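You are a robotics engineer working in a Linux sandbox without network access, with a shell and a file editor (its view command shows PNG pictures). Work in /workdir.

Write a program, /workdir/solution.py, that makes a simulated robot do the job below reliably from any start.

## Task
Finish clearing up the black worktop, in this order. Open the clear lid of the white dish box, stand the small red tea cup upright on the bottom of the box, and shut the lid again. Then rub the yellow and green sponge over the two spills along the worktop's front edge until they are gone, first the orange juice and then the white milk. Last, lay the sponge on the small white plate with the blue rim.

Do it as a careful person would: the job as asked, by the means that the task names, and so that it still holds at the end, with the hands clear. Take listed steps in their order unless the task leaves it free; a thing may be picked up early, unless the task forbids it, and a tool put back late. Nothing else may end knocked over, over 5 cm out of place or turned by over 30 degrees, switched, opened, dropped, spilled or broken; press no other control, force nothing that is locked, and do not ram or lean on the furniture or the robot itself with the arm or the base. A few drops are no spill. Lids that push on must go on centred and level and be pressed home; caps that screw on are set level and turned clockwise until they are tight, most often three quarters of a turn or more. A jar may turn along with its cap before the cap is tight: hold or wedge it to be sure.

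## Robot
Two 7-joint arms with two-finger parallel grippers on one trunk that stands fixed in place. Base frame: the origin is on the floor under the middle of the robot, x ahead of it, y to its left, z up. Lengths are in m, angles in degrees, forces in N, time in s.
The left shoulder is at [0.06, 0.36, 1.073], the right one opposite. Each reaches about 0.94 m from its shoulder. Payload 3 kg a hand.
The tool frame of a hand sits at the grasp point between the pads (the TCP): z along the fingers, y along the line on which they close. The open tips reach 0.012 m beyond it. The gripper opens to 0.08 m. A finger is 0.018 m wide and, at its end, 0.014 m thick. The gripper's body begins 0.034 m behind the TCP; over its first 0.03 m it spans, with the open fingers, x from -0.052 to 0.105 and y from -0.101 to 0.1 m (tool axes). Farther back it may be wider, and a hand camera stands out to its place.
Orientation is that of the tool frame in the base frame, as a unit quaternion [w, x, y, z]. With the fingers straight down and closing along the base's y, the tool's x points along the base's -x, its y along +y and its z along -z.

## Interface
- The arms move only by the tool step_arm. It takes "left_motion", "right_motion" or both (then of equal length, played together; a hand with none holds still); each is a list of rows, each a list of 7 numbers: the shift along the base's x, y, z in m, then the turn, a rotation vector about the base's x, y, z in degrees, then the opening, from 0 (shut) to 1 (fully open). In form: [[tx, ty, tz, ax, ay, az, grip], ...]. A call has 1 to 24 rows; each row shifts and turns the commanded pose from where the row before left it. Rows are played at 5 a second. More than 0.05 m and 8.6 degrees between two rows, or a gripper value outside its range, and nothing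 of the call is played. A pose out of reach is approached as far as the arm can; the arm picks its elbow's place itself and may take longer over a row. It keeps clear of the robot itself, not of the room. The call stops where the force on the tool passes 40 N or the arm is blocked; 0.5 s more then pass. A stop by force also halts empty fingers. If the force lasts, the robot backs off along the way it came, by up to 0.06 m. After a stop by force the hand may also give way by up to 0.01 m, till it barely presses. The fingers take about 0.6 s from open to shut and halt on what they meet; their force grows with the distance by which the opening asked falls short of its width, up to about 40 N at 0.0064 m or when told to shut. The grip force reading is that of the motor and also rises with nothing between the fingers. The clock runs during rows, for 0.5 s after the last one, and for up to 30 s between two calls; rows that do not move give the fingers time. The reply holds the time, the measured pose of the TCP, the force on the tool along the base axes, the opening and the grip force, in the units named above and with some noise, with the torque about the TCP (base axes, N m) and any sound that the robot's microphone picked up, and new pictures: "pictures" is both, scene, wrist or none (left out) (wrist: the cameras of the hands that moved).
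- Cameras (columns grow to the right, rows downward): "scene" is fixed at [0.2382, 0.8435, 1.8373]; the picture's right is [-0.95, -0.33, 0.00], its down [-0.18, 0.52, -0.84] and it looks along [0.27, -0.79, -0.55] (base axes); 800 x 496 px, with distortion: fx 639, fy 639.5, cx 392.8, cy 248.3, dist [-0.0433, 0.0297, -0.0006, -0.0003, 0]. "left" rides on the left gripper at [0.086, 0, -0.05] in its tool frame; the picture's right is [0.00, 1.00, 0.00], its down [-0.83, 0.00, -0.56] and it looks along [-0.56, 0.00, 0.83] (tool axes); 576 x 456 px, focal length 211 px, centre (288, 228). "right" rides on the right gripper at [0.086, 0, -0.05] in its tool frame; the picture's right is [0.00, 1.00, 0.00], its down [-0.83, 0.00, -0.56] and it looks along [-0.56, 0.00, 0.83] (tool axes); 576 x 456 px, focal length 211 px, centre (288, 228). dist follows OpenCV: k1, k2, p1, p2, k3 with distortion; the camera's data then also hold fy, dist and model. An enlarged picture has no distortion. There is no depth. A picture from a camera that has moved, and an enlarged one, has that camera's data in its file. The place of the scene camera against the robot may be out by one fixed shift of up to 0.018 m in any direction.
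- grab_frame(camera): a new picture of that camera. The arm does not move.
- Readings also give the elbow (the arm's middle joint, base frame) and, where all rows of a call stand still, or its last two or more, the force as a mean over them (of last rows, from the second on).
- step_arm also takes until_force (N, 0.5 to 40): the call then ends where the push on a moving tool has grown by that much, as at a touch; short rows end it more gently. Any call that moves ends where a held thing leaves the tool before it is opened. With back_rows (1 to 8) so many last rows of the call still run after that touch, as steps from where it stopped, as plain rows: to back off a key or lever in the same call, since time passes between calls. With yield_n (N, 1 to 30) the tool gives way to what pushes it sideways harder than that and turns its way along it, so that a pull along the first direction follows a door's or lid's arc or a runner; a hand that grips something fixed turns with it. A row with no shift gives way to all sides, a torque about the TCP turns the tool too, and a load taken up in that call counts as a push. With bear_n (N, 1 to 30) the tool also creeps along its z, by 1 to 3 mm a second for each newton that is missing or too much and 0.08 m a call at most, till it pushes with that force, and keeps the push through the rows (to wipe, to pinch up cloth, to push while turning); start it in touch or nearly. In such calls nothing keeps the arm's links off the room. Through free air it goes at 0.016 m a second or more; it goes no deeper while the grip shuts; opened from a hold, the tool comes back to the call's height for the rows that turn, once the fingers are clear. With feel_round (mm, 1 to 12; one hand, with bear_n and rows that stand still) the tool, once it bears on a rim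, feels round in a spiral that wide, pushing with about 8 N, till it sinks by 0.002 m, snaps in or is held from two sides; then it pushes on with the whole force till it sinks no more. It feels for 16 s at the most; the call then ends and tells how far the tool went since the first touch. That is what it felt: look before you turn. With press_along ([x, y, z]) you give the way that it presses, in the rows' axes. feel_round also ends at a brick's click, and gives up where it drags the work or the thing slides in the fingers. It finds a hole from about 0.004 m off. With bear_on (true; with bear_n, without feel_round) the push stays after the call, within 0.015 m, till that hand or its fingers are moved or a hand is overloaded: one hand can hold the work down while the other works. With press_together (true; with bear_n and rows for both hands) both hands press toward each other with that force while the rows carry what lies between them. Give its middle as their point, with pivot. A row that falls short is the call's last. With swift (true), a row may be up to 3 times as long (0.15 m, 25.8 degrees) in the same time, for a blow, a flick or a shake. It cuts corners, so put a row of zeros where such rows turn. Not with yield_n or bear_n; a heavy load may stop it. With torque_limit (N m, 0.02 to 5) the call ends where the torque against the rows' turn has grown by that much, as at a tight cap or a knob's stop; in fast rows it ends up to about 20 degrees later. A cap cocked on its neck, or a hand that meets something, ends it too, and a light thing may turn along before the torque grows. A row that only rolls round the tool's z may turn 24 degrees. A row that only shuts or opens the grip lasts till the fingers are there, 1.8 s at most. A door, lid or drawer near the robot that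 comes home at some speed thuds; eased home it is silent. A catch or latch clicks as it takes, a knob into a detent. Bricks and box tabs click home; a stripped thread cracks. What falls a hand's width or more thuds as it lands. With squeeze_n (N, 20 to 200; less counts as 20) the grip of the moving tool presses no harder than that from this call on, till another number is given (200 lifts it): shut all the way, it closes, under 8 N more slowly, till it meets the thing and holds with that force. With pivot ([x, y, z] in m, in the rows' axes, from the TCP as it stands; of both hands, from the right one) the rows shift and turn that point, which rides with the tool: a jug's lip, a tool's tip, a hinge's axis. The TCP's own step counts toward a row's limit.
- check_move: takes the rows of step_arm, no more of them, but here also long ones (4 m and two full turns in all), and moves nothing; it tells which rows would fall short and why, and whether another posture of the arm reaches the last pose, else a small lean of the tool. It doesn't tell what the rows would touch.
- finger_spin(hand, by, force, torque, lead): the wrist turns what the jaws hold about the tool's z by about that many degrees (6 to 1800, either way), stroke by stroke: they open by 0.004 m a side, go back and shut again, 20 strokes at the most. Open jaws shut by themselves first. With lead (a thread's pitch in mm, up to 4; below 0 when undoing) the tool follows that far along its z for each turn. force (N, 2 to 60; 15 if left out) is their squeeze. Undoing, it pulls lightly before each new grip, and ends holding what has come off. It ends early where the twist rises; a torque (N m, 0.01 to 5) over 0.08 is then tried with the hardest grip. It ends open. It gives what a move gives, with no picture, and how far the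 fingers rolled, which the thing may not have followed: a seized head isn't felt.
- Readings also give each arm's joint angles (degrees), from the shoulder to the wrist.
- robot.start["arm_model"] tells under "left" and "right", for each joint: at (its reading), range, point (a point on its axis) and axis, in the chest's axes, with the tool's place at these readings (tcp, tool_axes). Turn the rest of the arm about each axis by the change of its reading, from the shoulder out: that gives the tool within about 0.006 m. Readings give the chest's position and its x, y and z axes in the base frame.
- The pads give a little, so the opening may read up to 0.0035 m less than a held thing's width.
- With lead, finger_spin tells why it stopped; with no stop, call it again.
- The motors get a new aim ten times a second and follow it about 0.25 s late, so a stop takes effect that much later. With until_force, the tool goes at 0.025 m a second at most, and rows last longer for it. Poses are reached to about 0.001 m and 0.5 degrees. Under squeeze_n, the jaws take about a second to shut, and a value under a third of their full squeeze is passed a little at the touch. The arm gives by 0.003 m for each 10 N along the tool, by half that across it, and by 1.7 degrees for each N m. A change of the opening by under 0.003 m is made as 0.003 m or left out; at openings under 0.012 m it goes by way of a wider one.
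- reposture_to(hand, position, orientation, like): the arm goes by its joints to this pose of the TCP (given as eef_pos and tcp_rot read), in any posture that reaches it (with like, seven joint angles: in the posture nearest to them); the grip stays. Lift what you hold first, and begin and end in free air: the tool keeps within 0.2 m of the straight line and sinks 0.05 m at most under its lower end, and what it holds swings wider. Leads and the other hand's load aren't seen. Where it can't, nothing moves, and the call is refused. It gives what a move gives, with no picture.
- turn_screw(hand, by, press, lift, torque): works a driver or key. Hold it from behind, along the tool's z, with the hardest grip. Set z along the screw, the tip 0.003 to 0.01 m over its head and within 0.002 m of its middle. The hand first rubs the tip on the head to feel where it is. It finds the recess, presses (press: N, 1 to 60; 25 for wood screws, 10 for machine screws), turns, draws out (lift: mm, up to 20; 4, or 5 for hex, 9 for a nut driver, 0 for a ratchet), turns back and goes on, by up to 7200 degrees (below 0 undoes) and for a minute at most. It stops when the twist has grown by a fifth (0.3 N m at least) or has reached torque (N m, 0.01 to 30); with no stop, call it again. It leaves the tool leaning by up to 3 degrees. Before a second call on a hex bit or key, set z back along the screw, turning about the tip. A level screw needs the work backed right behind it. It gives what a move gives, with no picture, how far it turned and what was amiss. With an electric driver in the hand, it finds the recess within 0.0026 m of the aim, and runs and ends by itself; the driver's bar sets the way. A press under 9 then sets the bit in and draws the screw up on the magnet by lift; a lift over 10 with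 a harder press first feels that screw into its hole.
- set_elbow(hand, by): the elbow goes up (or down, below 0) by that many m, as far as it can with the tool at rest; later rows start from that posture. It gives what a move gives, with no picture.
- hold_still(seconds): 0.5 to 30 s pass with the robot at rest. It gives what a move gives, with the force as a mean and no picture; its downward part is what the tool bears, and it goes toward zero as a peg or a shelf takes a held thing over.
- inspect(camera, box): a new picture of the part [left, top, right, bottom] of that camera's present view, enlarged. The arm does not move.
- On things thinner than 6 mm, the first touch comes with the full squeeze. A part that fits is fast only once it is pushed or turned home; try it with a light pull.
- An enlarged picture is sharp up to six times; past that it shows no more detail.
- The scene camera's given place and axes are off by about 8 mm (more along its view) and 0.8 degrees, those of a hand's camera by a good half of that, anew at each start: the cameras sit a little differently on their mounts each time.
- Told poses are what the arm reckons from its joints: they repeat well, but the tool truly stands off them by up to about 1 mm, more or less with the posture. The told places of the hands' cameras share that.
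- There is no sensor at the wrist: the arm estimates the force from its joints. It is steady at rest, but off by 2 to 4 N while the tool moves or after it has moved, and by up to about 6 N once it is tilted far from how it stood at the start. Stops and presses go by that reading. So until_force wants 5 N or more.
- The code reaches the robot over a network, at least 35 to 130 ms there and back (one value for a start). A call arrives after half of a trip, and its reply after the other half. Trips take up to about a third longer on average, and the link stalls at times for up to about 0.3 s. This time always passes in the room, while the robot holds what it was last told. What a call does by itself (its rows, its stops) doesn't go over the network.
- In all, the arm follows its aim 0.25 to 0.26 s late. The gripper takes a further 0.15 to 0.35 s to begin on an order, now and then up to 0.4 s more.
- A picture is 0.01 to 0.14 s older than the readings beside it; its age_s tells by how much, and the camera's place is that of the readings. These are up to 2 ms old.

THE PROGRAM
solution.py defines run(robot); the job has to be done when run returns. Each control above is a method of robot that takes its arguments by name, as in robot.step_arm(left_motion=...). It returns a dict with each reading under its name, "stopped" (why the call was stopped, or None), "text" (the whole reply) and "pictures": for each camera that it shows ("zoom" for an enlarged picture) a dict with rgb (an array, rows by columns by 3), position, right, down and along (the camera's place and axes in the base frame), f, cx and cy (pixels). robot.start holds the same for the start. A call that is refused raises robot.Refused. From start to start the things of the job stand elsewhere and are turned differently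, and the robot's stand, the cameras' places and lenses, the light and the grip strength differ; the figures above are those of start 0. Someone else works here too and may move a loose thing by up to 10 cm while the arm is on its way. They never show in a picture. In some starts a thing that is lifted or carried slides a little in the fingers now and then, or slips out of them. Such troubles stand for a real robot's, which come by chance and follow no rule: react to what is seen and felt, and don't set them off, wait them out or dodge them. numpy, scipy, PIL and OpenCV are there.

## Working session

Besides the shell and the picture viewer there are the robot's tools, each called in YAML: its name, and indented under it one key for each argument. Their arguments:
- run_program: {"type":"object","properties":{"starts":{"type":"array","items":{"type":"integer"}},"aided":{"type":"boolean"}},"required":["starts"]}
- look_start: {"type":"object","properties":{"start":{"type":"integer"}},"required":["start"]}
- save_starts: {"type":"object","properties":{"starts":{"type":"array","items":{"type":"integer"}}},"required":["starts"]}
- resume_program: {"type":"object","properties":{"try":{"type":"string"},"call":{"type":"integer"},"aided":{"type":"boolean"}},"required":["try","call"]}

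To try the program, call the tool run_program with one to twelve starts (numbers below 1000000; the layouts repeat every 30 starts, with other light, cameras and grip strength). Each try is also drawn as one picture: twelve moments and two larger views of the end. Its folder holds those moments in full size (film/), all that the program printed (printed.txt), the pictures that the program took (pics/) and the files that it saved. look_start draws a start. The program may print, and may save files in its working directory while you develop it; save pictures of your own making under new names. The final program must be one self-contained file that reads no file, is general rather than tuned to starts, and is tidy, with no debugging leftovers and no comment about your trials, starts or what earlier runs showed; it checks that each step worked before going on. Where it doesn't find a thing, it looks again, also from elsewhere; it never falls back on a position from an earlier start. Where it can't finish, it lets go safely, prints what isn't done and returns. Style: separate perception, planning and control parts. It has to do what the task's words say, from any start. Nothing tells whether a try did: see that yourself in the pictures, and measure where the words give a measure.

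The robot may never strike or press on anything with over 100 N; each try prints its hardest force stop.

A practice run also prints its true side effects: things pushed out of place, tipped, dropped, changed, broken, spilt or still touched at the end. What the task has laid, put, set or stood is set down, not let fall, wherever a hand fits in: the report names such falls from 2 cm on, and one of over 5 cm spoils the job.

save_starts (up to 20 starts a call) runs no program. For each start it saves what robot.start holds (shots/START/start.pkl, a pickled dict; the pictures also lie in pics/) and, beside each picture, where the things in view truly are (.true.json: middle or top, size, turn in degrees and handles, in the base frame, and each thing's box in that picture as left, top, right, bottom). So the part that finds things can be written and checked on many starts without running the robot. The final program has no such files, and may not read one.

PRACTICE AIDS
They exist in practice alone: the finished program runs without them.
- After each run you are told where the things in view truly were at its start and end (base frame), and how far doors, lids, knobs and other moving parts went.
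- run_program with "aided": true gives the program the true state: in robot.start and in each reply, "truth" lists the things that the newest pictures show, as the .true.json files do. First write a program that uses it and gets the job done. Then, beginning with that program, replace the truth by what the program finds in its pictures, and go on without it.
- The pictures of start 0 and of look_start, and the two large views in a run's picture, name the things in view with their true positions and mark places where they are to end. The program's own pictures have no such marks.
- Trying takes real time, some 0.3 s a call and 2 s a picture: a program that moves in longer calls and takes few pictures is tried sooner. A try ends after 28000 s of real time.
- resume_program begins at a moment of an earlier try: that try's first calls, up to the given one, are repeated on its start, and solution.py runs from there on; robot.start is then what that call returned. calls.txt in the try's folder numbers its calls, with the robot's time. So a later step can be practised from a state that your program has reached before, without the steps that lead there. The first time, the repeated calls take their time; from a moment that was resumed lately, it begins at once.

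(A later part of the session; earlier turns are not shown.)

run_program:
  starts: [159,172,175,177,153,163,164,165,166,168,169,179]
  aided: true

```text
start 159: the program ran to its end; ended at 82 s after 49 calls; force stops 0; side effects: none; picture: runs/032_start159/film.png
truly, at the start (base frame, m): dish box lid middle [0.731, -0.285, 1.081], turned to -0.0 degrees (shut 0.0, open 80.0); tea cup middle [0.462, -0.247, 0.842], turned -110.0 degrees; dish box top [0.728, -0.285, 0.825], turned 87.0 degrees; sponge middle [0.64, 0.045, 0.836]; plate middle [0.47, 0.02, 0.831], turned -90.0 degrees
truly, at the end (base frame, m): dish box lid middle [0.731, -0.285, 1.081], turned to -0.0 degrees (shut 0.0, open 80.0); tea cup middle [0.462, -0.247, 0.842], turned -110.0 degrees; dish box top [0.728, -0.285, 0.825], turned 87.0 degrees; sponge middle [0.64, 0.045, 0.836]; plate middle [0.47, 0.02, 0.831], turned -90.0 degrees
truly, parts that move: dish box lid turns from 0 (shut) to 80 (open) degrees: -0 at the start, -0 to -0 on the way, -0 at the end; dish cupboard door turns from 0 (shut) to 88 (open) degrees: 0 at the start, 0 to 0 on the way, 0 at the end
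14.5 Trying again, as the right arm has no way to swing the lid.
28.2 Trying again, as the left arm has no way to swing the lid.
42.8 Trying again, as the right arm has no way to swing the lid.
55.0 Trying again, as the left arm has no way to swing the lid.
68.3 Trying again, as the right arm has no way to swing the lid.
Not done, as the left arm has no way to swing the lid: open the lid; stand the cup in the box; shut the lid; find the spills; wipe up the orange juice; wipe up the white milk; lay the sponge on the plate.
cpu 14

start 172: the program ran to its end; ended at 252 s after 142 calls; force stops 0; side effects: none; picture: runs/032_start172/film.png
truly, at the start (base frame, m): dish box lid middle [0.637, -0.285, 1.081], turned to -0.0 degrees (shut 0.0, open 80.0); tea cup middle [0.399, -0.463, 0.842], turned 33.0 degrees; dish box top [0.64, -0.285, 0.825], turned -90.0 degrees; sponge middle [0.666, 0.044, 0.836]; plate middle [0.42, 0.02, 0.831], turned -90.0 degrees; cooker hood fan switch middle [0.452, 0.195, 1.559], slid to -0.0 (shut 0.0, open 0.014); cooker hood light switch middle [0.452, 0.235, 1.559], slid to -0.0 (shut 0.0, open 0.014)
truly, at the end (base frame, m): dish box lid middle [0.642, -0.285, 1.081], turned to -0.0 degrees (shut 0.0, open 80.0); tea cup middle [0.663, -0.247, 0.847], turned -87.0 degrees; dish box top [0.645, -0.285, 0.825], turned -90.0 degrees; sponge middle [0.419, 0.019, 0.844]; plate middle [0.42, 0.02, 0.831], turned -90.0 degrees; gas hob right knob middle [0.465, 0.335, 0.88], turned to 0.0 degrees (shut 0.0, open 160.0); dish box middle [0.645, -0.285, 0.904], turned -90.0 degrees
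truly, parts that move: dish box lid turns from 0 (shut) to 80 (open) degrees: -0 at the start, -0 to 76.3 on the way, -0 at the end; cooker hood fan switch slides from 0 (shut) to 14 (open) mm: -0 at the start, -0 to -0 on the way, -0 at the end; cooker hood light switch slides from 0 (shut) to 14 (open) mm: -0 at the start, -0 to -0 on the way, -0 at the end; gas hob right knob turns from 0 (shut) to 160 (open) degrees: 0 at the start, 0 to 0 on the way, 0 at the end; dish cupboard door turns from 0 (shut) to 88 (open) degrees: 0 at the start, 0 to 0 on the way, 0 at the end; bowl cupboard door turns from 0 (shut) to 92 (open) degrees: 0 at the start, 0 to 0 on the way, 0 at the end
The worktop is cleared.
cpu 23

start 175: the program ran to its end; ended at 324 s after 184 calls; force stops 0; side effects: none; picture: runs/032_start175/film.png
truly, at the start (base frame, m): dish box lid middle [0.866, -0.258, 1.081], turned to -0.0 degrees (shut 0.0, open 80.0); tea cup middle [0.499, -0.24, 0.842], turned -90.0 degrees; sponge middle [0.649, 0.039, 0.836]; plate middle [0.52, 0.02, 0.831], turned -90.0 degrees
truly, at the end (base frame, m): dish box lid middle [0.849, -0.26, 1.081], turned to -0.0 degrees (shut 0.0, open 80.0); tea cup middle [0.87, -0.219, 0.847], turned -167.0 degrees; sponge middle [0.521, 0.021, 0.844]; plate middle [0.52, 0.02, 0.831], turned -90.0 degrees; gas hob right knob middle [0.565, 0.335, 0.88], turned to 0.0 degrees (shut 0.0, open 160.0)
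truly, parts that move: dish box lid turns from 0 (shut) to 80 (open) degrees: -0 at the start, -0 to 76 on the way, -0 at the end; dish cupboard door turns from 0 (shut) to 88 (open) degrees: 0 at the start, 0 to 0 on the way, 0 at the end; bowl cupboard door turns from 0 (shut) to 92 (open) degrees: 0 at the start, 0 to 0 on the way, 0 at the end; gas hob right knob turns from 0 (shut) to 160 (open) degrees: 0 at the start, 0 to 0 on the way, 0 at the end
The worktop is cleared.
cpu 32

start 177: the program ran to its end; ended at 293 s after 160 calls; force stops 0; side effects: none; picture: runs/032_start177/film.png
truly, at the start (base frame, m): dish box lid middle [0.737, -0.285, 1.081], turned to -0.0 degrees (shut 0.0, open 80.0); tea cup middle [0.515, -0.241, 0.842], turned 34.0 degrees; dish box top [0.74, -0.285, 0.825], turned -90.0 degrees; sponge middle [0.763, 0.042, 0.836]; plate middle [0.503, 0.038, 0.832], turned 177.0 degrees; cooker hood fan switch middle [0.552, 0.195, 1.559], slid to -0.0 (shut 0.0, open 0.014); cooker hood light switch middle [0.552, 0.235, 1.559], slid to -0.0 (shut 0.0, open 0.014)
truly, at the end (base frame, m): dish box lid middle [0.742, -0.284, 1.081], turned to -0.0 degrees (shut 0.0, open 80.0); tea cup middle [0.767, -0.244, 0.847], turned -43.0 degrees; sponge middle [0.504, 0.038, 0.844]; plate middle [0.503, 0.038, 0.832], turned 177.0 degrees; gas hob right knob middle [0.565, 0.335, 0.88], turned to 0.0 degrees (shut 0.0, open 160.0); dish box middle [0.745, -0.284, 0.904], turned -91.0 degrees
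truly, parts that move: dish box lid turns from 0 (shut) to 80 (open) degrees: -0 at the start, -0 to 76.1 on the way, -0 at the end; cooker hood fan switch slides from 0 (shut) to 14 (open) mm: -0 at the start, -0 to -0 on the way, -0 at the end; cooker hood light switch slides from 0 (shut) to 14 (open) mm: -0 at the start, -0 to -0 on the way, -0 at the end; cooker hood grease filter turns from 0 (shut) to 80 (open) degrees: 0 at the start, 0 to 0 on the way, 0 at the end; dish cupboard door turns from 0 (shut) to 88 (open) degrees: 0 at the start, 0 to 0 on the way, 0 at the end; bowl cupboard door turns from 0 (shut) to 92 (open) degrees: 0 at the start, 0 to 0 on the way, 0 at the end; gas hob right knob turns from 0 (shut) to 160 (open) degrees: 0 at the start, 0 to 0 on the way, 0 at the end
The worktop is cleared.
cpu 28

start 153: the program ran to its end; ended at 278 s after 150 calls; force stops 0; side effects: none; picture: runs/032_start153/film.png
truly, at the start (base frame, m): dish box lid middle [0.758, 0.355, 1.081], turned to -0.0 degrees (shut 0.0, open 80.0); tea cup middle [0.561, 0.197, 0.842], turned -138.0 degrees; dish box top [0.76, 0.357, 0.825], turned -45.0 degrees; sponge middle [0.547, 0.579, 0.836]; plate middle [0.389, 0.417, 0.831], turned -45.0 degrees; cooker hood fan switch middle [0.288, 0.564, 1.559], slid to -0.0 (shut 0.0, open 0.014); cooker hood light switch middle [0.26, 0.592, 1.559], slid to -0.0 (shut 0.0, open 0.014)
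truly, at the end (base frame, m): dish box lid middle [0.76, 0.357, 1.081], turned to -0.0 degrees (shut 0.0, open 80.0); tea cup middle [0.747, 0.401, 0.847], turned 170.0 degrees; dish box top [0.762, 0.359, 0.825], turned -45.0 degrees; sponge middle [0.389, 0.418, 0.843]; plate middle [0.389, 0.417, 0.831], turned -45.0 degrees; gas hob right knob middle [0.198, 0.672, 0.88], turned to 0.0 degrees (shut 0.0, open 160.0); dish box middle [0.762, 0.359, 0.904], turned -45.0 degrees; sink tap spout middle [0.556, -0.869, 1.097], turned to 0.0 degrees (shut -5.0, open 90.0)
truly, parts that move: dish box lid turns from 0 (shut) to 80 (open) degrees: -0 at the start, -0 to 76.3 on the way, -0 at the end; cooker hood fan switch slides from 0 (shut) to 14 (open) mm: -0 at the start, -0 to -0 on the way, -0 at the end; cooker hood light switch slides from 0 (shut) to 14 (open) mm: -0 at the start, -0 to -0 on the way, -0 at the end; sink tap spout turns from -5 (shut) to 90 (open) degrees: 0 at the start, 0 to 0 on the way, 0 at the end; dish cupboard door turns from 0 (shut) to 88 (open) degrees: 0 at the start, 0 to 0 on the way, 0 at the end; bowl cupboard door turns from 0 (shut) to 92 (open) degrees: 0 at the start, 0 to 0 on the way, 0 at the end; gas hob right knob turns from 0 (shut) to 160 (open) degrees: 0 at the start, 0 to 0 on the way, 0 at the end; cooker hood grease filter turns from 0 (shut) to 80 (open) degrees: 0 at the start, 0 to 0 on the way, 0 at the end
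The worktop is cleared.
cpu 29

start 163: the program ran to its end; ended at 363 s after 208 calls; force stops 0; side effects: none; picture: runs/032_start163/film.png
truly, at the start (base frame, m): dish box lid middle [0.637, -0.285, 1.081], turned to -0.0 degrees (shut 0.0, open 80.0); tea cup middle [0.414, -0.251, 0.842], turned 98.0 degrees; dish box top [0.64, -0.285, 0.825], turned -90.0 degrees; sponge middle [0.599, 0.04, 0.836]; plate middle [0.42, 0.02, 0.831], turned -90.0 degrees
truly, at the end (base frame, m): dish box lid middle [0.637, -0.285, 1.081], turned to -0.0 degrees (shut 0.0, open 80.0); tea cup middle [0.632, -0.244, 0.847], turned 23.0 degrees; sponge middle [0.417, 0.021, 0.844]; plate middle [0.42, 0.02, 0.831], turned -90.0 degrees; gas hob right knob middle [0.465, 0.335, 0.88], turned to 0.0 degrees (shut 0.0, open 160.0); dish box middle [0.64, -0.285, 0.904], turned -90.0 degrees
truly, parts that move: dish box lid turns from 0 (shut) to 80 (open) degrees: -0 at the start, -0 to 80 on the way, -0 at the end; dish cupboard door turns from 0 (shut) to 88 (open) degrees: 0 at the start, 0 to 0 on the way, 0 at the end; bowl cupboard door turns from 0 (shut) to 92 (open) degrees: 0 at the start, 0 to 0 on the way, 0 at the end; gas hob right knob turns from 0 (shut) to 160 (open) degrees: 0 at the start, 0 to 0 on the way, 0 at the end
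129.2 Trying again, as the lid did not shut.
144.1 Trying again, as the right hand did not arrive: it fell short.
163.5 Trying again, as the right hand did not arrive: it fell short.
The worktop is cleared.
cpu 37

start 164: the program ran to its end; ended at 278 s after 154 calls; force stops 0; side effects: none; picture: runs/032_start164/film.png
truly, at the start (base frame, m): dish box lid middle [0.687, -0.285, 1.081], turned to -0.0 degrees (shut 0.0, open 80.0); tea cup middle [0.449, -0.24, 0.842], turned -90.0 degrees; dish box top [0.69, -0.285, 0.825], turned -90.0 degrees; sponge middle [0.759, 0.04, 0.836]; plate middle [0.47, 0.02, 0.831], turned -90.0 degrees; cooker hood fan switch middle [0.502, 0.195, 1.559], slid to -0.0 (shut 0.0, open 0.014); cooker hood light switch middle [0.502, 0.235, 1.559], slid to -0.0 (shut 0.0, open 0.014)
truly, at the end (base frame, m): dish box lid middle [0.689, -0.285, 1.081], turned to -0.0 degrees (shut 0.0, open 80.0); tea cup middle [0.713, -0.242, 0.847], turned -165.0 degrees; dish box top [0.692, -0.285, 0.825], turned -90.0 degrees; sponge middle [0.47, 0.021, 0.844]; plate middle [0.47, 0.02, 0.831], turned -90.0 degrees; gas hob right knob middle [0.515, 0.335, 0.88], turned to 0.0 degrees (shut 0.0, open 160.0); dish box middle [0.692, -0.285, 0.904], turned -90.0 degrees
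truly, parts that move: dish box lid turns from 0 (shut) to 80 (open) degrees: -0 at the start, -0 to 76.2 on the way, -0 at the end; cooker hood fan switch slides from 0 (shut) to 14 (open) mm: -0 at the start, -0 to -0 on the way, -0 at the end; cooker hood light switch slides from 0 (shut) to 14 (open) mm: -0 at the start, -0 to -0 on the way, -0 at the end; dish cupboard door turns from 0 (shut) to 88 (open) degrees: 0 at the start, 0 to 0 on the way, 0 at the end; bowl cupboard door turns from 0 (shut) to 92 (open) degrees: 0 at the start, 0 to 0 on the way, 0 at the end; gas hob right knob turns from 0 (shut) to 160 (open) degrees: 0 at the start, 0 to 0 on the way, 0 at the end
The worktop is cleared.
cpu 28

start 165: the program ran to its end; ended at 305 s after 159 calls; force stops 0; side effects: none; picture: runs/032_start165/film.png
truly, at the start (base frame, m): dish box lid middle [0.737, -0.285, 1.081], turned to -0.0 degrees (shut 0.0, open 80.0); tea cup middle [0.524, -0.248, 0.842], turned -147.0 degrees; dish box top [0.74, -0.285, 0.825], turned -90.0 degrees; sponge middle [0.827, 0.013, 0.836]; plate middle [0.52, 0.02, 0.831], turned -90.0 degrees; cooker hood fan switch middle [0.552, 0.195, 1.559], slid to -0.0 (shut 0.0, open 0.014); cooker hood light switch middle [0.552, 0.235, 1.559], slid to -0.0 (shut 0.0, open 0.014)
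truly, at the end (base frame, m): dish box lid middle [0.739, -0.285, 1.081], turned to -0.0 degrees (shut 0.0, open 80.0); tea cup middle [0.758, -0.241, 0.847], turned 151.0 degrees; dish box top [0.742, -0.285, 0.825], turned -90.0 degrees; sponge middle [0.52, 0.021, 0.844]; plate middle [0.52, 0.02, 0.831], turned -90.0 degrees; gas hob right knob middle [0.565, 0.335, 0.88], turned to 0.0 degrees (shut 0.0, open 160.0); dish box middle [0.742, -0.285, 0.904], turned -90.0 degrees
truly, parts that move: dish box lid turns from 0 (shut) to 80 (open) degrees: -0 at the start, -0 to 76.2 on the way, -0 at the end; cooker hood fan switch slides from 0 (shut) to 14 (open) mm: -0 at the start, -0 to -0 on the way, -0 at the end; cooker hood light switch slides from 0 (shut) to 14 (open) mm: -0 at the start, -0 to -0 on the way, -0 at the end; dish cupboard door turns from 0 (shut) to 88 (open) degrees: 0 at the start, 0 to 0 on the way, 0 at the end; bowl cupboard door turns from 0 (shut) to 92 (open) degrees: 0 at the start, 0 to 0 on the way, 0 at the end; gas hob right knob turns from 0 (shut) to 160 (open) degrees: 0 at the start, 0 to 0 on the way, 0 at the end; gas hob left knob turns from 0 (shut) to 160 (open) degrees: 0 at the start, 0 to 0 on the way, 0 at the end; cooker hood grease filter turns from 0 (shut) to 80 (open) degrees: 0 at the start, 0 to 0 on the way, 0 at the end
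The worktop is cleared.
cpu 29

start 166: the program ran to its end; ended at 300 s after 160 calls; force stops 0; side effects: none; picture: runs/032_start166/film.png
truly, at the start (base frame, m): dish box lid middle [0.687, -0.285, 1.081], turned to -0.0 degrees (shut 0.0, open 80.0); tea cup middle [0.421, -0.244, 0.842], turned 173.0 degrees; dish box top [0.69, -0.285, 0.825], turned -90.0 degrees; sponge middle [0.683, 0.014, 0.836]; plate middle [0.47, 0.02, 0.831], turned -90.0 degrees; cooker hood fan switch middle [0.502, 0.195, 1.559], slid to -0.0 (shut 0.0, open 0.014); cooker hood light switch middle [0.502, 0.235, 1.559], slid to -0.0 (shut 0.0, open 0.014); dish cupboard door middle [0.706, -0.685, 1.106], turned to 0.0 degrees (shut 0.0, open 88.0)
truly, at the end (base frame, m): dish box lid middle [0.69, -0.285, 1.081], turned to -0.0 degrees (shut 0.0, open 80.0); tea cup middle [0.713, -0.246, 0.847], turned 142.0 degrees; sponge middle [0.469, 0.02, 0.844]; plate middle [0.47, 0.02, 0.831], turned -90.0 degrees; gas hob right knob middle [0.515, 0.335, 0.88], turned to 0.0 degrees (shut 0.0, open 160.0); dish box middle [0.693, -0.285, 0.904], turned -90.0 degrees
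truly, parts that move: dish box lid turns from 0 (shut) to 80 (open) degrees: -0 at the start, -0 to 76.3 on the way, -0 at the end; cooker hood fan switch slides from 0 (shut) to 14 (open) mm: -0 at the start, -0 to -0 on the way, -0 at the end; cooker hood light switch slides from 0 (shut) to 14 (open) mm: -0 at the start, -0 to -0 on the way, -0 at the end; dish cupboard door turns from 0 (shut) to 88 (open) degrees: 0 at the start, 0 to 0 on the way, 0 at the end; cooker hood grease filter turns from 0 (shut) to 80 (open) degrees: 0 at the start, 0 to 0 on the way, 0 at the end; bowl cupboard door turns from 0 (shut) to 92 (open) degrees: 0 at the start, 0 to 0 on the way, 0 at the end; gas hob right knob turns from 0 (shut) to 160 (open) degrees: 0 at the start, 0 to 0 on the way, 0 at the end
The worktop is cleared.
cpu 29

start 168: the program ran to its end; ended at 280 s after 156 calls; force stops 0; side effects: none; picture: runs/032_start168/film.png
truly, at the start (base frame, m): dish box lid middle [0.687, -0.285, 1.081], turned to -0.0 degrees (shut 0.0, open 80.0); tea cup middle [0.427, -0.233, 0.842], turned 119.0 degrees; dish box top [0.69, -0.285, 0.825], turned -90.0 degrees; sponge middle [0.655, 0.029, 0.836]; plate middle [0.47, 0.02, 0.831], turned -90.0 degrees; cooker hood fan switch middle [0.502, 0.195, 1.559], slid to -0.0 (shut 0.0, open 0.014); cooker hood light switch middle [0.502, 0.235, 1.559], slid to -0.0 (shut 0.0, open 0.014)
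truly, at the end (base frame, m): dish box lid middle [0.69, -0.285, 1.081], turned to -0.0 degrees (shut 0.0, open 80.0); tea cup middle [0.714, -0.241, 0.847], turned 75.0 degrees; dish box top [0.693, -0.285, 0.825], turned -90.0 degrees; sponge middle [0.471, 0.02, 0.844]; plate middle [0.47, 0.02, 0.831], turned -90.0 degrees; gas hob right knob middle [0.515, 0.335, 0.88], turned to 0.0 degrees (shut 0.0, open 160.0); dish box middle [0.693, -0.285, 0.904], turned -90.0 degrees
truly, parts that move: dish box lid turns from 0 (shut) to 80 (open) degrees: -0 at the start, -0 to 76.1 on the way, -0 at the end; cooker hood fan switch slides from 0 (shut) to 14 (open) mm: -0 at the start, -0 to -0 on the way, -0 at the end; cooker hood light switch slides from 0 (shut) to 14 (open) mm: -0 at the start, -0 to -0 on the way, -0 at the end; dish cupboard door turns from 0 (shut) to 88 (open) degrees: 0 at the start, 0 to 0 on the way, 0 at the end; bowl cupboard door turns from 0 (shut) to 92 (open) degrees: 0 at the start, 0 to 0 on the way, 0 at the end; gas hob right knob turns from 0 (shut) to 160 (open) degrees: 0 at the start, 0 to 0 on the way, 0 at the end
The worktop is cleared.
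cpu 26

start 169: the program ran to its end; ended at 284 s after 152 calls; force stops 0; side effects: none; picture: runs/032_start169/film.png
truly, at the start (base frame, m): dish box lid middle [0.758, 0.355, 1.081], turned to -0.0 degrees (shut 0.0, open 80.0); tea cup middle [0.54, 0.209, 0.842], turned 166.0 degrees; dish box top [0.76, 0.357, 0.825], turned -45.0 degrees; sponge middle [0.479, 0.537, 0.836]; plate middle [0.389, 0.417, 0.831], turned -45.0 degrees
truly, at the end (base frame, m): dish box lid middle [0.759, 0.356, 1.081], turned to -0.0 degrees (shut 0.0, open 80.0); tea cup middle [0.741, 0.397, 0.847], turned 106.0 degrees; dish box top [0.761, 0.358, 0.825], turned -45.0 degrees; sponge middle [0.388, 0.418, 0.843]; plate middle [0.389, 0.417, 0.831], turned -45.0 degrees; gas hob right knob middle [0.198, 0.672, 0.88], turned to 0.0 degrees (shut 0.0, open 160.0); dish box middle [0.761, 0.358, 0.904], turned -45.0 degrees; sink tap spout middle [0.556, -0.869, 1.097], turned to 0.0 degrees (shut -5.0, open 90.0)
truly, parts that move: dish box lid turns from 0 (shut) to 80 (open) degrees: -0 at the start, -0 to 76.2 on the way, -0 at the end; dish cupboard door turns from 0 (shut) to 88 (open) degrees: 0 at the start, 0 to 0 on the way, 0 at the end; bowl cupboard door turns from 0 (shut) to 92 (open) degrees: 0 at the start, 0 to 0 on the way, 0 at the end; gas hob right knob turns from 0 (shut) to 160 (open) degrees: 0 at the start, 0 to 0 on the way, 0 at the end; sink tap spout turns from -5 (shut) to 90 (open) degrees: 0 at the start, 0 to 0 on the way, 0 at the end
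The worktop is cleared.
cpu 30

start 179: the program ran to its end; ended at 329 s after 177 calls; force stops 0; side effects: none; picture: runs/032_start179/film.png
truly, at the start (base frame, m): dish box lid middle [0.737, -0.285, 1.081], turned to -0.0 degrees (shut 0.0, open 80.0); tea cup middle [0.499, -0.24, 0.842], turned -90.0 degrees; dish box top [0.74, -0.285, 0.825], turned -90.0 degrees; sponge middle [0.736, 0.03, 0.836]; plate middle [0.52, 0.02, 0.831], turned -90.0 degrees; cooker hood fan switch middle [0.552, 0.195, 1.559], slid to -0.0 (shut 0.0, open 0.014); cooker hood light switch middle [0.552, 0.235, 1.559], slid to -0.0 (shut 0.0, open 0.014)
truly, at the end (base frame, m): dish box lid middle [0.737, -0.285, 1.081], turned to -0.0 degrees (shut 0.0, open 80.0); tea cup middle [0.756, -0.25, 0.847], turned -165.0 degrees; dish box top [0.74, -0.285, 0.825], turned -90.0 degrees; sponge middle [0.523, 0.02, 0.844]; plate middle [0.52, 0.02, 0.831], turned -90.0 degrees; gas hob right knob middle [0.565, 0.335, 0.88], turned to 0.0 degrees (shut 0.0, open 160.0); dish box middle [0.74, -0.285, 0.904], turned -90.0 degrees
truly, parts that move: dish box lid turns from 0 (shut) to 80 (open) degrees: -0 at the start, -0 to 76.5 on the way, -0 at the end; cooker hood fan switch slides from 0 (shut) to 14 (open) mm: -0 at the start, -0 to -0 on the way, -0 at the end; cooker hood light switch slides from 0 (shut) to 14 (open) mm: -0 at the start, -0 to -0 on the way, -0 at the end; dish cupboard door turns from 0 (shut) to 88 (open) degrees: 0 at the start, 0 to 0 on the way, 0 at the end; bowl cupboard door turns from 0 (shut) to 92 (open) degrees: 0 at the start, 0 to 0 on the way, 0 at the end; gas hob right knob turns from 0 (shut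) to 160 (open) degrees: 0 at the start, 0 to 0 on the way, 0 at the end
99.4 Trying again, as the lid's tab is not where it was.
119.9 Trying again, as the lid's tab is not where it was.
The worktop is cleared.
cpu 39
```

```bash
cd /workdir; awk '/STEP shut the lid/{p=1} /STEP find the spills/{p=0} p' runs/032_start163/log.txt | cut -c1-230 | sed 's/ {}$//'
```

```text
STEP shut the lid
51 84.6 reposture_to right {} [0.5097, -0.2469, 1.2026] F [0.2, 0.4, 1.2] w 0.0798 0.1 q [27.3, -23.6, -12.9, 125.4, 0.3, 68.8, 12.6] 
52 86.3 reposture_to right {} [0.3397, -0.2836, 1.3393] F [0.5, 1.1, 1.3] w 0.0798 0.1 q [15.0, -53.3, 1.9, 127.9, -3.2, 88.0, 15.9] 
53 87.2 step_arm right {} [0.3404, -0.2828, 1.3389] F [0.7, 0.8, 2.4] w 0.0798 0.1 q [15.0, -53.1, 2.0, 127.7, -3.3, 88.1, 15.8] 
   view 9 survey<shut_lid
       refine_box Frame(x=0.6325339757276793, y=-0.28166747383552404, yaw=0.5518728632752414)
       fit_tab (Frame(x=0.6325339950585311, y=-0.28166762893691705, yaw=0.5518728632752414), 74.50154270635352, 1.0)
       find_lid 74.50154270635352
55 89.4 step_arm right {} [0.3405, -0.2828, 1.3389] F [0.7, 0.9, 2.4] w 0.0 15.0 q [15.0, -53.1, 2.0, 127.7, -3.3, 88.1, 15.8] 
56 94.6 reposture_to right {} [0.545, -0.313, 1.3552] F [1.6, -0.1, 1.6] w 0.0 14.6 q [32.5, -32.4, -19.3, 119.1, -17.3, 57.4, 22.5] 
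57 96.2 reposture_to right {} [0.6967, -0.2805, 1.3438] F [3.1, 1.9, 0.8] w 0.0 14.6 q [51.6, -12.4, -40.9, 110.8, -33.5, 26.7, 30.5] 
58 97.0 step_arm right {} [0.6967, -0.2804, 1.3436] F [3.2, 2.3, 0.4] w 0.0 14.3 q [51.5, -12.4, -40.9, 110.9, -33.6, 26.5, 30.6] 
   view 10 sight_tab<swing_lid
       fit_tab (Frame(x=0.6258617632000488, y=-0.2779033224181202, yaw=0.5518728632752414), 73.79970467054532, 0.75)
60 98.6 step_arm right {} [0.7328, -0.2773, 1.3151] F [2.5, 2.7, 8.2] w 0.0 14.4 q [52.8, -3.8, -45.2, 108.5, -23.1, 20.4, 24.4] 
61 104.1 step_arm right {} [0.5099, -0.2794, 1.1698] F [3.0, 0.7, 0.4] w 0.0 14.5 q [34.5, -38.9, -21.8, 151.6, -60.5, 32.3, 64.0] 
62 106.1 step_arm right {} [0.4732, -0.2793, 1.1014] F [3.3, 1.0, 1.4] w 0.0 14.7 q [30.6, -40.1, -19.6, 160.8, -66.6, 29.8, 73.8] 
63 108.1 step_arm right {} [0.4629, -0.28, 1.0697] F [0.4, 1.8, 2.9] w 0.0 15.0 q [28.2, -38.3, -18.7, 163.6, -70.2, 27.2, 79.1] 
64 109.0 step_arm right {} [0.464, -0.28, 1.0815] F [1.5, 1.9, -0.7] w 0.0 14.0 q [30.4, -39.9, -19.8, 162.8, -68.2, 29.6, 76.8] 
65 110.4 step_arm right {} [0.4236, -0.2703, 1.125] F [3.7, 2.7, 1.1] w 0.0 14.2 q [34.1, -53.3, -15.2, 165.2, -56.7, 41.5, 69.0] 
66 111.5 step_arm right {} [0.4239, -0.2705, 1.1249] F [3.7, 2.8, 1.2] w 0.0 14.6 q [34.1, -53.3, -15.2, 165.2, -56.7, 41.4, 69.0] 
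67 113.6 reposture_to right {} [0.4253, -0.2512, 1.1192] F [3.3, 1.4, -1.2] w 0.0 14.8 q [35.6, -42.6, -0.8, 160.8, -66.8, 58.5, 54.0] 
68 114.5 step_arm right {} [0.4253, -0.2513, 1.1192] F [2.8, 1.7, -1.4] w 0.0 15.3 q [35.6, -42.5, -0.8, 160.8, -66.7, 58.5, 54.0] 
   view 11 sight_tab<swing_lid
       fit_tab (Frame(x=0.6257704814480971, y=-0.2777653983306321, yaw=0.5518728632752414), 9.39315228822695, 0.43333333333333335)
70 116.3 step_arm right {} [0.4693, -0.2796, 1.0947] F [1.6, 1.6, 1.0] w 0.0 14.3 q [30.3, -34.9, -6.5, 158.7, -76.3, 49.8, 57.8] 
71 117.9 step_arm right {} [0.461, -0.2794, 1.0573] F [3.3, 2.3, 0.6] w 0.0 14.4 q [29.5, -31.3, -4.6, 161.1, -80.1, 50.3, 63.9] 
72 119.4 step_arm right {} [0.4572, -0.2792, 1.0406] F [4.4, 1.3, -0.7] w 0.0 14.9 q [29.5, -28.7, -3.0, 161.5, -81.1, 52.2, 66.0] 
73 121.2 step_arm right {'until_force': 6} [0.4572, -0.2789, 1.0317] F [0.7, 3.1, -0.6] w 0.0 14.4 q [29.3, -27.4, -2.9, 161.7, -82.3, 51.8, 67.8] 
74 122.0 step_arm right {} [0.4574, -0.2789, 1.0442] F [1.8, 1.5, -1.3] w 0.0 14.3 q [29.4, -29.2, -2.9, 161.4, -80.6, 52.2, 65.3] 
75 123.3 step_arm right {} [0.4169, -0.2484, 1.0749] F [3.7, 1.1, -1.2] w 0.0 14.1 q [36.0, -37.2, 1.6, 163.0, -69.3, 60.2, 59.9] 
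76 125.3 step_arm right {} [0.4167, -0.2483, 1.0752] F [3.4, 0.8, -0.8] w 0.08 0.0 q [36.0, -37.2, 1.7, 163.0, -69.2, 60.3, 59.9] 
77 126.9 reposture_to right {} [0.4073, -0.2735, 1.2132] F [1.1, 0.8, -0.5] w 0.08 0.0 q [36.4, -46.0, -2.9, 145.3, -42.0, 75.8, 44.5] 
78 128.4 reposture_to right {} [0.3333, -0.2788, 1.339] F [0.1, 1.3, 0.4] w 0.08 0.1 q [34.7, -54.3, -6.0, 127.5, -13.7, 90.9, 28.1] 
79 129.2 step_arm right {} [0.3334, -0.2788, 1.3389] F [-0.1, 1.3, 0.8] w 0.08 0.1 q [34.6, -54.2, -5.9, 127.5, -13.7, 91.0, 28.1] 
   view 12 survey<shut_lid
       refine_box Frame(x=0.6329650010012807, y=-0.2814434064325037, yaw=0.692451328163957)
       fit_tab (Frame(x=0.6329650197985667, y=-0.2814434682727471, yaw=0.692451328163957), 77.51586134263493, 0.9666666666666667)
       find_lid 77.51586134263493
RETRY Trying again, as the lid did not shut.
STEP shut the lid
81 130.4 reposture_to right {} [0.3404, -0.2824, 1.3388] F [-0.3, 1.7, -0.5] w 0.08 0.1 q [34.5, -53.4, -6.7, 127.1, -14.0, 90.4, 27.5] 
82 131.3 step_arm right {} [0.3402, -0.2823, 1.3387] F [0.1, 1.7, -0.5] w 0.08 0.1 q [34.5, -53.5, -6.7, 127.1, -14.0, 90.4, 27.5] 
   view 13 survey<shut_lid
       refine_box Frame(x=0.6332908049518627, y=-0.2819550132171194, yaw=0.5570099601645959)
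       fit_tab (Frame(x=0.6332908182240388, y=-0.28195510198481705, yaw=0.5570099601645959), 77.78657680219554, 0.9833333333333333)
       find_lid 77.78657680219554
84 133.1 step_arm right {} [0.3402, -0.2823, 1.3387] F [0.1, 1.7, -0.6] w 0.0 16.6 q [34.5, -53.5, -6.7, 127.1, -14.0, 90.4, 27.5] 
85 138.6 reposture_to right {} [0.552, -0.2815, 1.3459] F [0.4, 0.8, 2.6] w 0.0 16.7 q [41.9, -31.3, -23.9, 118.0, -20.6, 58.1, 26.6] 
86 140.2 reposture_to right {} [0.7058, -0.2808, 1.3449] F [2.3, 0.5, 1.6] w 0.0 16.6 q [50.9, -10.4, -41.1, 109.4, -29.7, 25.8, 27.3] 
87 141.1 step_arm right {} [0.7058, -0.2805, 1.3448] F [2.1, 0.3, 1.0] w 0.0 16.4 q [50.8, -10.3, -41.0, 109.4, -29.9, 25.7, 27.6] 
   view 14 sight_tab<swing_lid
       fit_tab (Frame(x=0.6349726148888057, y=-0.2804485693343715, yaw=0.5570099601645959), 76.5143398482201, 0.8)
89 142.7 step_arm right {} [0.7583, -0.2793, 1.3201] F [2.5, 0.8, 21.0] w 0.0 16.4 q [51.3, 2.3, -45.5, 103.7, -10.8, 19.1, 15.2] 
90 144.1 step_arm right {} [0.7108, -0.2798, 1.3429] F [3.7, 2.2, 0.7] w 0.0 16.8 q [50.7, -9.3, -41.2, 109.1, -28.6, 24.6, 27.0] 
RETRY Trying again, as the right hand did not arrive: it fell short.
STEP shut the lid
91 145.8 step_arm right {} [0.7107, -0.2798, 1.3432] F [4.1, 2.0, 0.7] w 0.0798 0.1 q [50.7, -9.3, -41.3, 109.0, -28.5, 24.6, 26.9] 
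92 147.6 reposture_to right {} [0.5525, -0.269, 1.3461] F [0.8, 1.0, 1.1] w 0.0798 0.0 q [43.1, -31.1, -23.6, 118.1, -21.4, 57.4, 27.9] 
93 149.3 reposture_to right {} [0.3424, -0.2814, 1.3385] F [1.0, 0.3, 1.3] w 0.0798 0.0 q [39.5, -53.8, -8.9, 127.0, -16.9, 91.0, 30.6] 
94 150.2 step_arm right {} [0.3421, -0.2814, 1.3386] F [1.3, -0.3, 2.1] w 0.0798 0.1 q [39.6, -53.8, -8.9, 126.9, -16.8, 91.1, 30.6] 
   view 15 survey<shut_lid
       refine_box Frame(x=0.6328314186835187, y=-0.28160304445341316, yaw=0.5339856726295892)
       fit_tab (Frame(x=0.6328314341595074, y=-0.28160310223372026, yaw=0.5339856726295892), 76.40850639251883, 0.9833333333333333)
       find_lid 76.40850639251883
96 152.3 step_arm right {} [0.3422, -0.2814, 1.3385] F [1.3, -0.3, 2.1] w 0.0 16.5 q [39.6, -53.8, -8.9, 126.9, -16.8, 91.1, 30.6] 
97 157.8 reposture_to right {} [0.5512, -0.2739, 1.3445] F [0.9, 2.4, 1.1] w 0.0 17.0 q [44.0, -31.7, -24.6, 118.4, -22.3, 57.9, 28.4] 
98 159.3 reposture_to right {} [0.7059, -0.2805, 1.3438] F [2.0, 2.7, 0.8] w 0.0 16.2 q [50.7, -10.4, -40.9, 109.5, -29.8, 25.7, 27.5] 
99 160.2 step_arm right {} [0.7055, -0.2803, 1.3443] F [1.8, 2.3, 2.2] w 0.0 16.9 q [50.6, -10.4, -40.8, 109.6, -30.0, 25.6, 27.7] 
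   view 16 sight_tab<swing_lid
       fit_tab (Frame(x=0.6302178518049616, y=-0.27960949218311176, yaw=0.5339856726295892), 75.5989728489027, 0.75)
101 162.1 step_arm right {} [0.747, -0.2788, 1.3237] F [-3.1, 2.1, 23.7] w 0.0 16.0 q [51.5, -0.6, -44.9, 105.6, -17.2, 19.5, 20.0] 
102 163.5 step_arm right {} [0.6999, -0.2792, 1.3432] F [3.4, 2.5, 0.6] w 0.0 16.6 q [49.6, -11.4, -39.4, 110.5, -31.9, 26.0, 29.5] 
RETRY Trying again, as the right hand did not arrive: it fell short.
STEP shut the lid
103 165.4 step_arm right {} [0.6998, -0.279, 1.3433] F [3.0, 1.7, 0.0] w 0.08 0.1 q [49.6, -11.4, -39.4, 110.5, -31.8, 26.0, 29.5] 
104 167.0 reposture_to right {} [0.5434, -0.2703, 1.3476] F [0.9, 1.2, 3.0] w 0.08 0.1 q [42.2, -32.4, -22.2, 119.2, -23.0, 58.0, 29.3] 
105 168.6 reposture_to right {} [0.3376, -0.2806, 1.3388] F [0.7, 2.5, 1.1] w 0.08 0.0 q [38.1, -54.2, -7.8, 127.3, -16.0, 91.1, 30.1] 
106 169.5 step_arm right {} [0.3377, -0.2808, 1.3389] F [0.1, 2.9, 0.0] w 0.08 0.1 q [38.2, -54.1, -7.9, 127.2, -15.9, 91.2, 30.0] 
   view 17 survey<shut_lid
       refine_box Frame(x=0.6328905666665807, y=-0.28168321968839666, yaw=0.6352747292708656)
       fit_tab (Frame(x=0.6328905687285973, y=-0.2816832023727486, yaw=0.6352747292708656), 76.47472771598099, 0.8333333333333334)
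       find_lid 76.47472771598099
108 171.5 step_arm right {} [0.3377, -0.2808, 1.3389] F [0.1, 2.9, 0.1] w 0.0 16.9 q [38.2, -54.1, -7.9, 127.2, -15.9, 91.2, 30.0] 
109 177.0 reposture_to right {} [0.5502, -0.2745, 1.3455] F [-0.3, 1.6, 1.1] w 0.0 16.2 q [43.5, -31.7, -24.3, 118.2, -21.6, 58.3, 28.2] 
110 178.6 reposture_to right {} [0.7052, -0.28, 1.3438] F [2.8, 1.5, 1.5] w 0.0 16.4 q [52.6, -10.7, -42.5, 109.5, -30.1, 25.9, 27.6] 
111 179.5 step_arm right {} [0.7051, -0.2801, 1.3439] F [3.0, 1.5, 1.3] w 0.0 16.9 q [52.6, -10.7, -42.5, 109.5, -30.2, 25.7, 27.7] 
   view 18 sight_tab<swing_lid
       fit_tab (Frame(x=0.6375006289592993, y=-0.2816357435359738, yaw=0.6352747292708656), 77.19148347357205, 0.8)
113 181.3 step_arm right {} [0.7661, -0.2809, 1.3156] F [1.8, -0.1, 8.0] w 0.0 16.1 q [52.4, 4.3, -47.4, 102.8, -7.9, 18.7, 13.1] 
114 186.8 step_arm right {} [0.5397, -0.2831, 1.1925] F [2.4, 1.5, 2.2] w 0.0 17.3 q [37.6, -35.4, -25.4, 146.0, -61.6, 31.8, 62.7] 
115 189.4 step_arm right {} [0.4849, -0.2839, 1.1012] F [2.2, 1.6, 1.4] w 0.0 16.5 q [32.3, -38.1, -22.4, 159.0, -69.3, 29.5, 75.4] 
116 191.5 step_arm right {} [0.4751, -0.2839, 1.0698] F [1.6, 1.3, 1.4] w 0.0 17.0 q [31.5, -36.3, -22.7, 161.4, -73.9, 27.9, 81.2] 
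117 192.3 step_arm right {} [0.4765, -0.2832, 1.0826] F [2.3, 1.0, 0.1] w 0.0 16.8 q [32.3, -37.7, -22.6, 160.7, -70.9, 29.5, 78.3] 
118 193.8 step_arm right {} [0.4364, -0.2754, 1.1253] F [2.9, 0.3, 2.2] w 0.0 16.6 q [35.1, -51.1, -17.7, 163.7, -59.8, 40.7, 70.2] 
119 194.8 step_arm right {} [0.4365, -0.2754, 1.1253] F [2.8, 0.3, 2.3] w 0.0 16.6 q [35.1, -51.1, -17.8, 163.6, -59.8, 40.7, 70.2] 
120 196.6 reposture_to right {} [0.4374, -0.2669, 1.1259] F [1.5, 1.0, -0.7] w 0.0 16.0 q [52.3, -51.7, -24.6, 161.0, -73.0, 58.3, 58.8] 
121 197.5 step_arm right {} [0.4373, -0.2671, 1.1259] F [1.4, 0.9, -0.7] w 0.0 16.3 q [52.2, -51.7, -24.5, 161.0, -72.9, 58.2, 58.9] 
   view 19 sight_tab<swing_lid
       fit_tab (Frame(x=0.6386284473789797, y=-0.2833926892793188, yaw=0.6352747292708656), 7.632189565572443, 0.7166666666666667)
123 199.0 step_arm right {} [0.479, -0.285, 1.0831] F [2.0, 2.3, -0.6] w 0.0 16.7 q [50.3, -41.2, -32.9, 158.9, -83.2, 47.9, 64.5] 
124 200.5 step_arm right {} [0.4734, -0.2854, 1.05] F [2.1, 0.9, 1.3] w 0.0 16.9 q [50.5, -38.2, -34.5, 160.9, -87.3, 46.5, 68.9] 
125 201.7 step_arm right {} [0.4705, -0.2855, 1.0381] F [2.2, 1.4, 0.7] w 0.0 16.5 q [50.5, -36.6, -34.2, 161.4, -88.2, 46.7, 70.4] 
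126 203.5 step_arm right {'until_force': 6} [0.4702, -0.2848, 1.0309] F [1.1, 1.9, 6.1] w 0.0 16.9 q [50.4, -35.5, -34.6, 161.6, -89.5, 45.9, 72.1] 
127 204.4 step_arm right {} [0.4703, -0.2849, 1.041] F [4.2, 2.5, -2.1] w 0.0 17.4 q [50.2, -36.9, -33.7, 161.4, -87.5, 46.7, 69.8] 
128 205.6 step_arm right {} [0.4299, -0.2671, 1.0818] F [1.7, 2.4, -0.1] w 0.0 16.6 q [51.3, -48.3, -25.2, 164.5, -76.3, 56.4, 63.3] 
129 207.6 step_arm right {} [0.43, -0.267, 1.0815] F [2.6, 1.3, -0.7] w 0.0794 0.1 q [51.3, -48.2, -25.2, 164.5, -76.3, 56.4, 63.4] 
130 209.2 reposture_to right {} [0.4276, -0.2904, 1.2195] F [1.7, 2.6, -0.8] w 0.0794 0.1 q [49.9, -51.4, -18.3, 145.5, -49.1, 73.9, 50.0] 
131 210.7 reposture_to right {} [0.3456, -0.2849, 1.3389] F [0.6, 2.5, 0.8] w 0.0794 0.0 q [52.0, -55.5, -14.4, 126.0, -23.8, 94.3, 37.4] 
132 211.5 step_arm right {} [0.3457, -0.2848, 1.3383] F [-0.4, 1.6, 0.4] w 0.0794 0.1 q [52.1, -55.7, -14.4, 126.2, -23.8, 94.1, 37.4] 
   view 20 survey<shut_lid
       refine_box Frame(x=0.6332483706097586, y=-0.282500393144612, yaw=0.45610572799813087)
       fit_tab (Frame(x=0.6332484134473573, y=-0.28250041668776316, yaw=0.45610572799813087), 1.1427014228737475, 0.9833333333333333)
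       find_lid 1.1427014228737475
```

```bash
cd /workdir; awk '/STEP shut the lid/{p=1} /STEP find the spills/{p=0} p' runs/032_start179/log.txt | cut -c1-200 | sed 's/ {}$//' | grep -v reposture
```

```text
STEP shut the lid
52 87.1 step_arm right {} [0.441, -0.2833, 1.3386] F [0.6, -1.4, -1.0] w 0.0799 0.1 q [-17.1, -40.4, 18.3, 119.1, 12.1, 81.8, -0.8] 
   view 9 survey<shut_lid
       refine_box Frame(x=0.7345222629044421, y=-0.28500562851268757, yaw=-0.21232841988499135)
       fit_tab (Frame(x=0.7345222874384666, y=-0.2850056640117875, yaw=-0.21232841988499135), 74.2534069388086, 1.0)
       find_lid 74.2534069388086
54 90.3 step_arm right {} [0.441, -0.2833, 1.3386] F [0.6, -1.3, -1.0] w 0.0011 0.2 q [-17.1, -40.4, 18.3, 119.1, 12.1, 81.8, -0.8] 
57 99.4 step_arm right {} [0.7967, -0.285, 1.3432] F [-0.8, -0.6, 0.8] w 0.0011 0.0 q [-20.2, 9.6, 28.4, 90.8, -21.0, 26.5, 19.8] 
   view 10 sight_tab<swing_lid
       fit_tab (Frame(x=0.7590467375576658, y=-0.28521711985513215, yaw=-0.21232841988499135), 72.50869676023382, 1.0)
RETRY Trying again, as the lid's tab is not where it was.
STEP shut the lid
59 101.6 step_arm right {} [0.7967, -0.285, 1.3433] F [-0.7, -0.5, 0.7] w 0.0799 0.0 q [-20.2, 9.6, 28.4, 90.8, -21.0, 26.5, 19.8] 
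62 107.2 step_arm right {} [0.4413, -0.2835, 1.3392] F [-0.2, -0.6, 0.1] w 0.0799 0.1 q [-17.2, -40.4, 18.3, 118.9, 12.0, 82.0, -0.6] 
   view 11 survey<shut_lid
       refine_box Frame(x=0.7348125421125755, y=-0.28506419604972794, yaw=-0.1630161668704692)
       fit_tab (Frame(x=0.7348125662421904, y=-0.2850642389719389, yaw=-0.1630161668704692), 74.42961298239167, 1.0)
       find_lid 74.42961298239167
64 110.7 step_arm right {} [0.4412, -0.2835, 1.3391] F [-0.3, -0.6, 0.1] w 0.0004 0.1 q [-17.2, -40.3, 18.3, 118.9, 12.0, 82.0, -0.6] 
67 119.9 step_arm right {} [0.7979, -0.2848, 1.3431] F [-1.6, -2.4, -1.5] w 0.0004 0.0 q [-23.4, 10.3, 32.0, 90.3, -22.4, 26.7, 20.4] 
   view 12 sight_tab<swing_lid
       fit_tab (Frame(x=0.7589607158364723, y=-0.2850984136092078, yaw=-0.1630161668704692), 72.52238081825818, 1.0)
RETRY Trying again, as the lid's tab is not where it was.
STEP shut the lid
69 122.2 step_arm right {} [0.7979, -0.2847, 1.3432] F [-1.7, -2.5, -1.5] w 0.0799 0.1 q [-23.4, 10.3, 32.0, 90.3, -22.4, 26.7, 20.4] 
72 126.2 step_arm right {} [0.442, -0.2839, 1.3385] F [-0.4, -1.0, -0.4] w 0.0799 0.1 q [-17.2, -40.2, 18.3, 118.8, 12.1, 82.0, -0.6] 
   view 13 survey<shut_lid
       refine_box Frame(x=0.7344328816066436, y=-0.28525736512582434, yaw=-0.06561694678829433)
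       fit_tab (Frame(x=0.7344329075947444, y=-0.28525738271844586, yaw=-0.06561694678829433), 74.57493856605961, 0.9666666666666667)
       find_lid 74.57493856605961
74 129.5 step_arm right {} [0.442, -0.2839, 1.3385] F [-0.2, -0.9, -0.5] w 0.0 10.7 q [-17.2, -40.2, 18.3, 118.8, 12.1, 82.0, -0.6] 
77 138.5 step_arm right {} [0.7989, -0.2856, 1.3431] F [-1.6, -2.4, -0.7] w 0.0 10.6 q [-24.3, 10.5, 33.0, 90.4, -22.8, 26.4, 20.6] 
   view 14 sight_tab<swing_lid
       fit_tab (Frame(x=0.7588407935023301, y=-0.28558349194079735, yaw=-0.06561694678829433), 72.56263829503519, 1.0)
79 140.2 step_arm right {} [0.8476, -0.2848, 1.3118] F [-3.5, -0.8, 4.3] w 0.0 10.6 q [-18.7, 21.0, 29.6, 80.7, -30.4, 27.4, 24.1] 
80 145.7 step_arm right {} [0.6399, -0.2853, 1.1933] F [1.0, -1.6, 1.3] w 0.0 10.7 q [-20.4, -15.6, 26.2, 138.7, -7.2, 1.9, 15.6] 
81 148.6 step_arm right {} [0.5832, -0.2852, 1.0979] F [0.3, -1.2, 0.5] w 0.0 11.1 q [-29.6, -17.8, 36.8, 154.5, -6.8, -12.6, 18.7] 
82 150.6 step_arm right {} [0.5742, -0.2845, 1.0685] F [1.5, -1.5, 2.1] w 0.0 10.7 q [-37.9, -16.4, 46.5, 157.2, -3.6, -18.0, 17.3] 
83 151.5 step_arm right {} [0.5756, -0.2854, 1.0809] F [1.5, -1.0, -1.4] w 0.0 10.6 q [-33.4, -17.4, 41.3, 156.5, -5.5, -15.6, 18.3] 
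84 152.9 step_arm right {} [0.5283, -0.2855, 1.1169] F [1.0, -1.0, -1.2] w 0.0 11.1 q [-11.4, -29.2, 19.9, 162.4, -8.6, -6.5, 20.1] 
85 153.9 step_arm right {} [0.5284, -0.2853, 1.117] F [0.7, -1.1, -1.1] w 0.0 10.1 q [-11.5, -29.2, 20.0, 162.3, -8.6, -6.5, 20.1] 
87 157.2 step_arm right {} [0.5336, -0.2854, 1.123] F [0.4, -1.5, -0.9] w 0.0 10.2 q [-0.9, -28.7, 8.6, 157.3, -14.8, 7.0, 22.6] 
   view 15 sight_tab<swing_lid
       fit_tab (Frame(x=0.735183930115757, y=-0.28510707668505025, yaw=-0.06561694678829433), 7.537748653027822, 0.5333333333333333)
89 159.0 step_arm right {} [0.5761, -0.285, 1.0791] F [-1.0, -2.1, -0.9] w 0.0 10.4 q [-13.2, -16.1, 18.5, 152.6, -20.4, -1.4, 27.1] 
90 160.4 step_arm right {} [0.5703, -0.2845, 1.047] F [0.1, -1.1, 0.7] w 0.0 10.5 q [-24.3, -13.9, 29.0, 154.3, -23.5, -5.7, 30.6] 
91 161.7 step_arm right {} [0.5667, -0.2847, 1.0349] F [0.2, -1.0, 0.8] w 0.0 10.5 q [-26.9, -13.1, 31.5, 154.9, -23.8, -6.3, 31.0] 
92 163.6 step_arm right {'until_force': 6} [0.5672, -0.2845, 1.0276] F [-1.2, -0.3, 4.6] w 0.0 10.8 q [-33.1, -12.6, 37.6, 155.1, -24.0, -8.0, 31.6] 
93 164.4 step_arm right {} [0.5671, -0.2848, 1.0379] F [1.5, -2.5, -0.6] w 0.0 10.5 q [-24.1, -13.3, 29.0, 154.6, -23.4, -5.0, 30.4] 
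94 165.7 step_arm right {} [0.5267, -0.284, 1.0822] F [-0.4, -1.6, -0.8] w 0.0 10.6 q [-2.4, -25.6, 9.9, 159.8, -16.7, 4.2, 24.2] 
95 167.3 step_arm right {} [0.5267, -0.284, 1.0825] F [-0.8, -1.5, -0.4] w 0.0799 0.0 q [-2.4, -25.6, 10.0, 159.7, -16.7, 4.3, 24.2] 
98 171.7 step_arm right {} [0.4426, -0.2835, 1.3385] F [0.0, -1.2, -1.2] w 0.0799 0.1 q [10.5, -37.2, 1.7, 119.3, -2.6, 80.3, 12.4] 
   view 16 survey<shut_lid
       refine_box Frame(x=0.7340765405593638, y=-0.28579257088226995, yaw=-0.24250158404663597)
       fit_tab (Frame(x=0.7340765775598368, y=-0.2857925674743094, yaw=-0.24250158404663597), 0.9651370566856387, 0.9833333333333333)
       find_lid 0.9651370566856387
```

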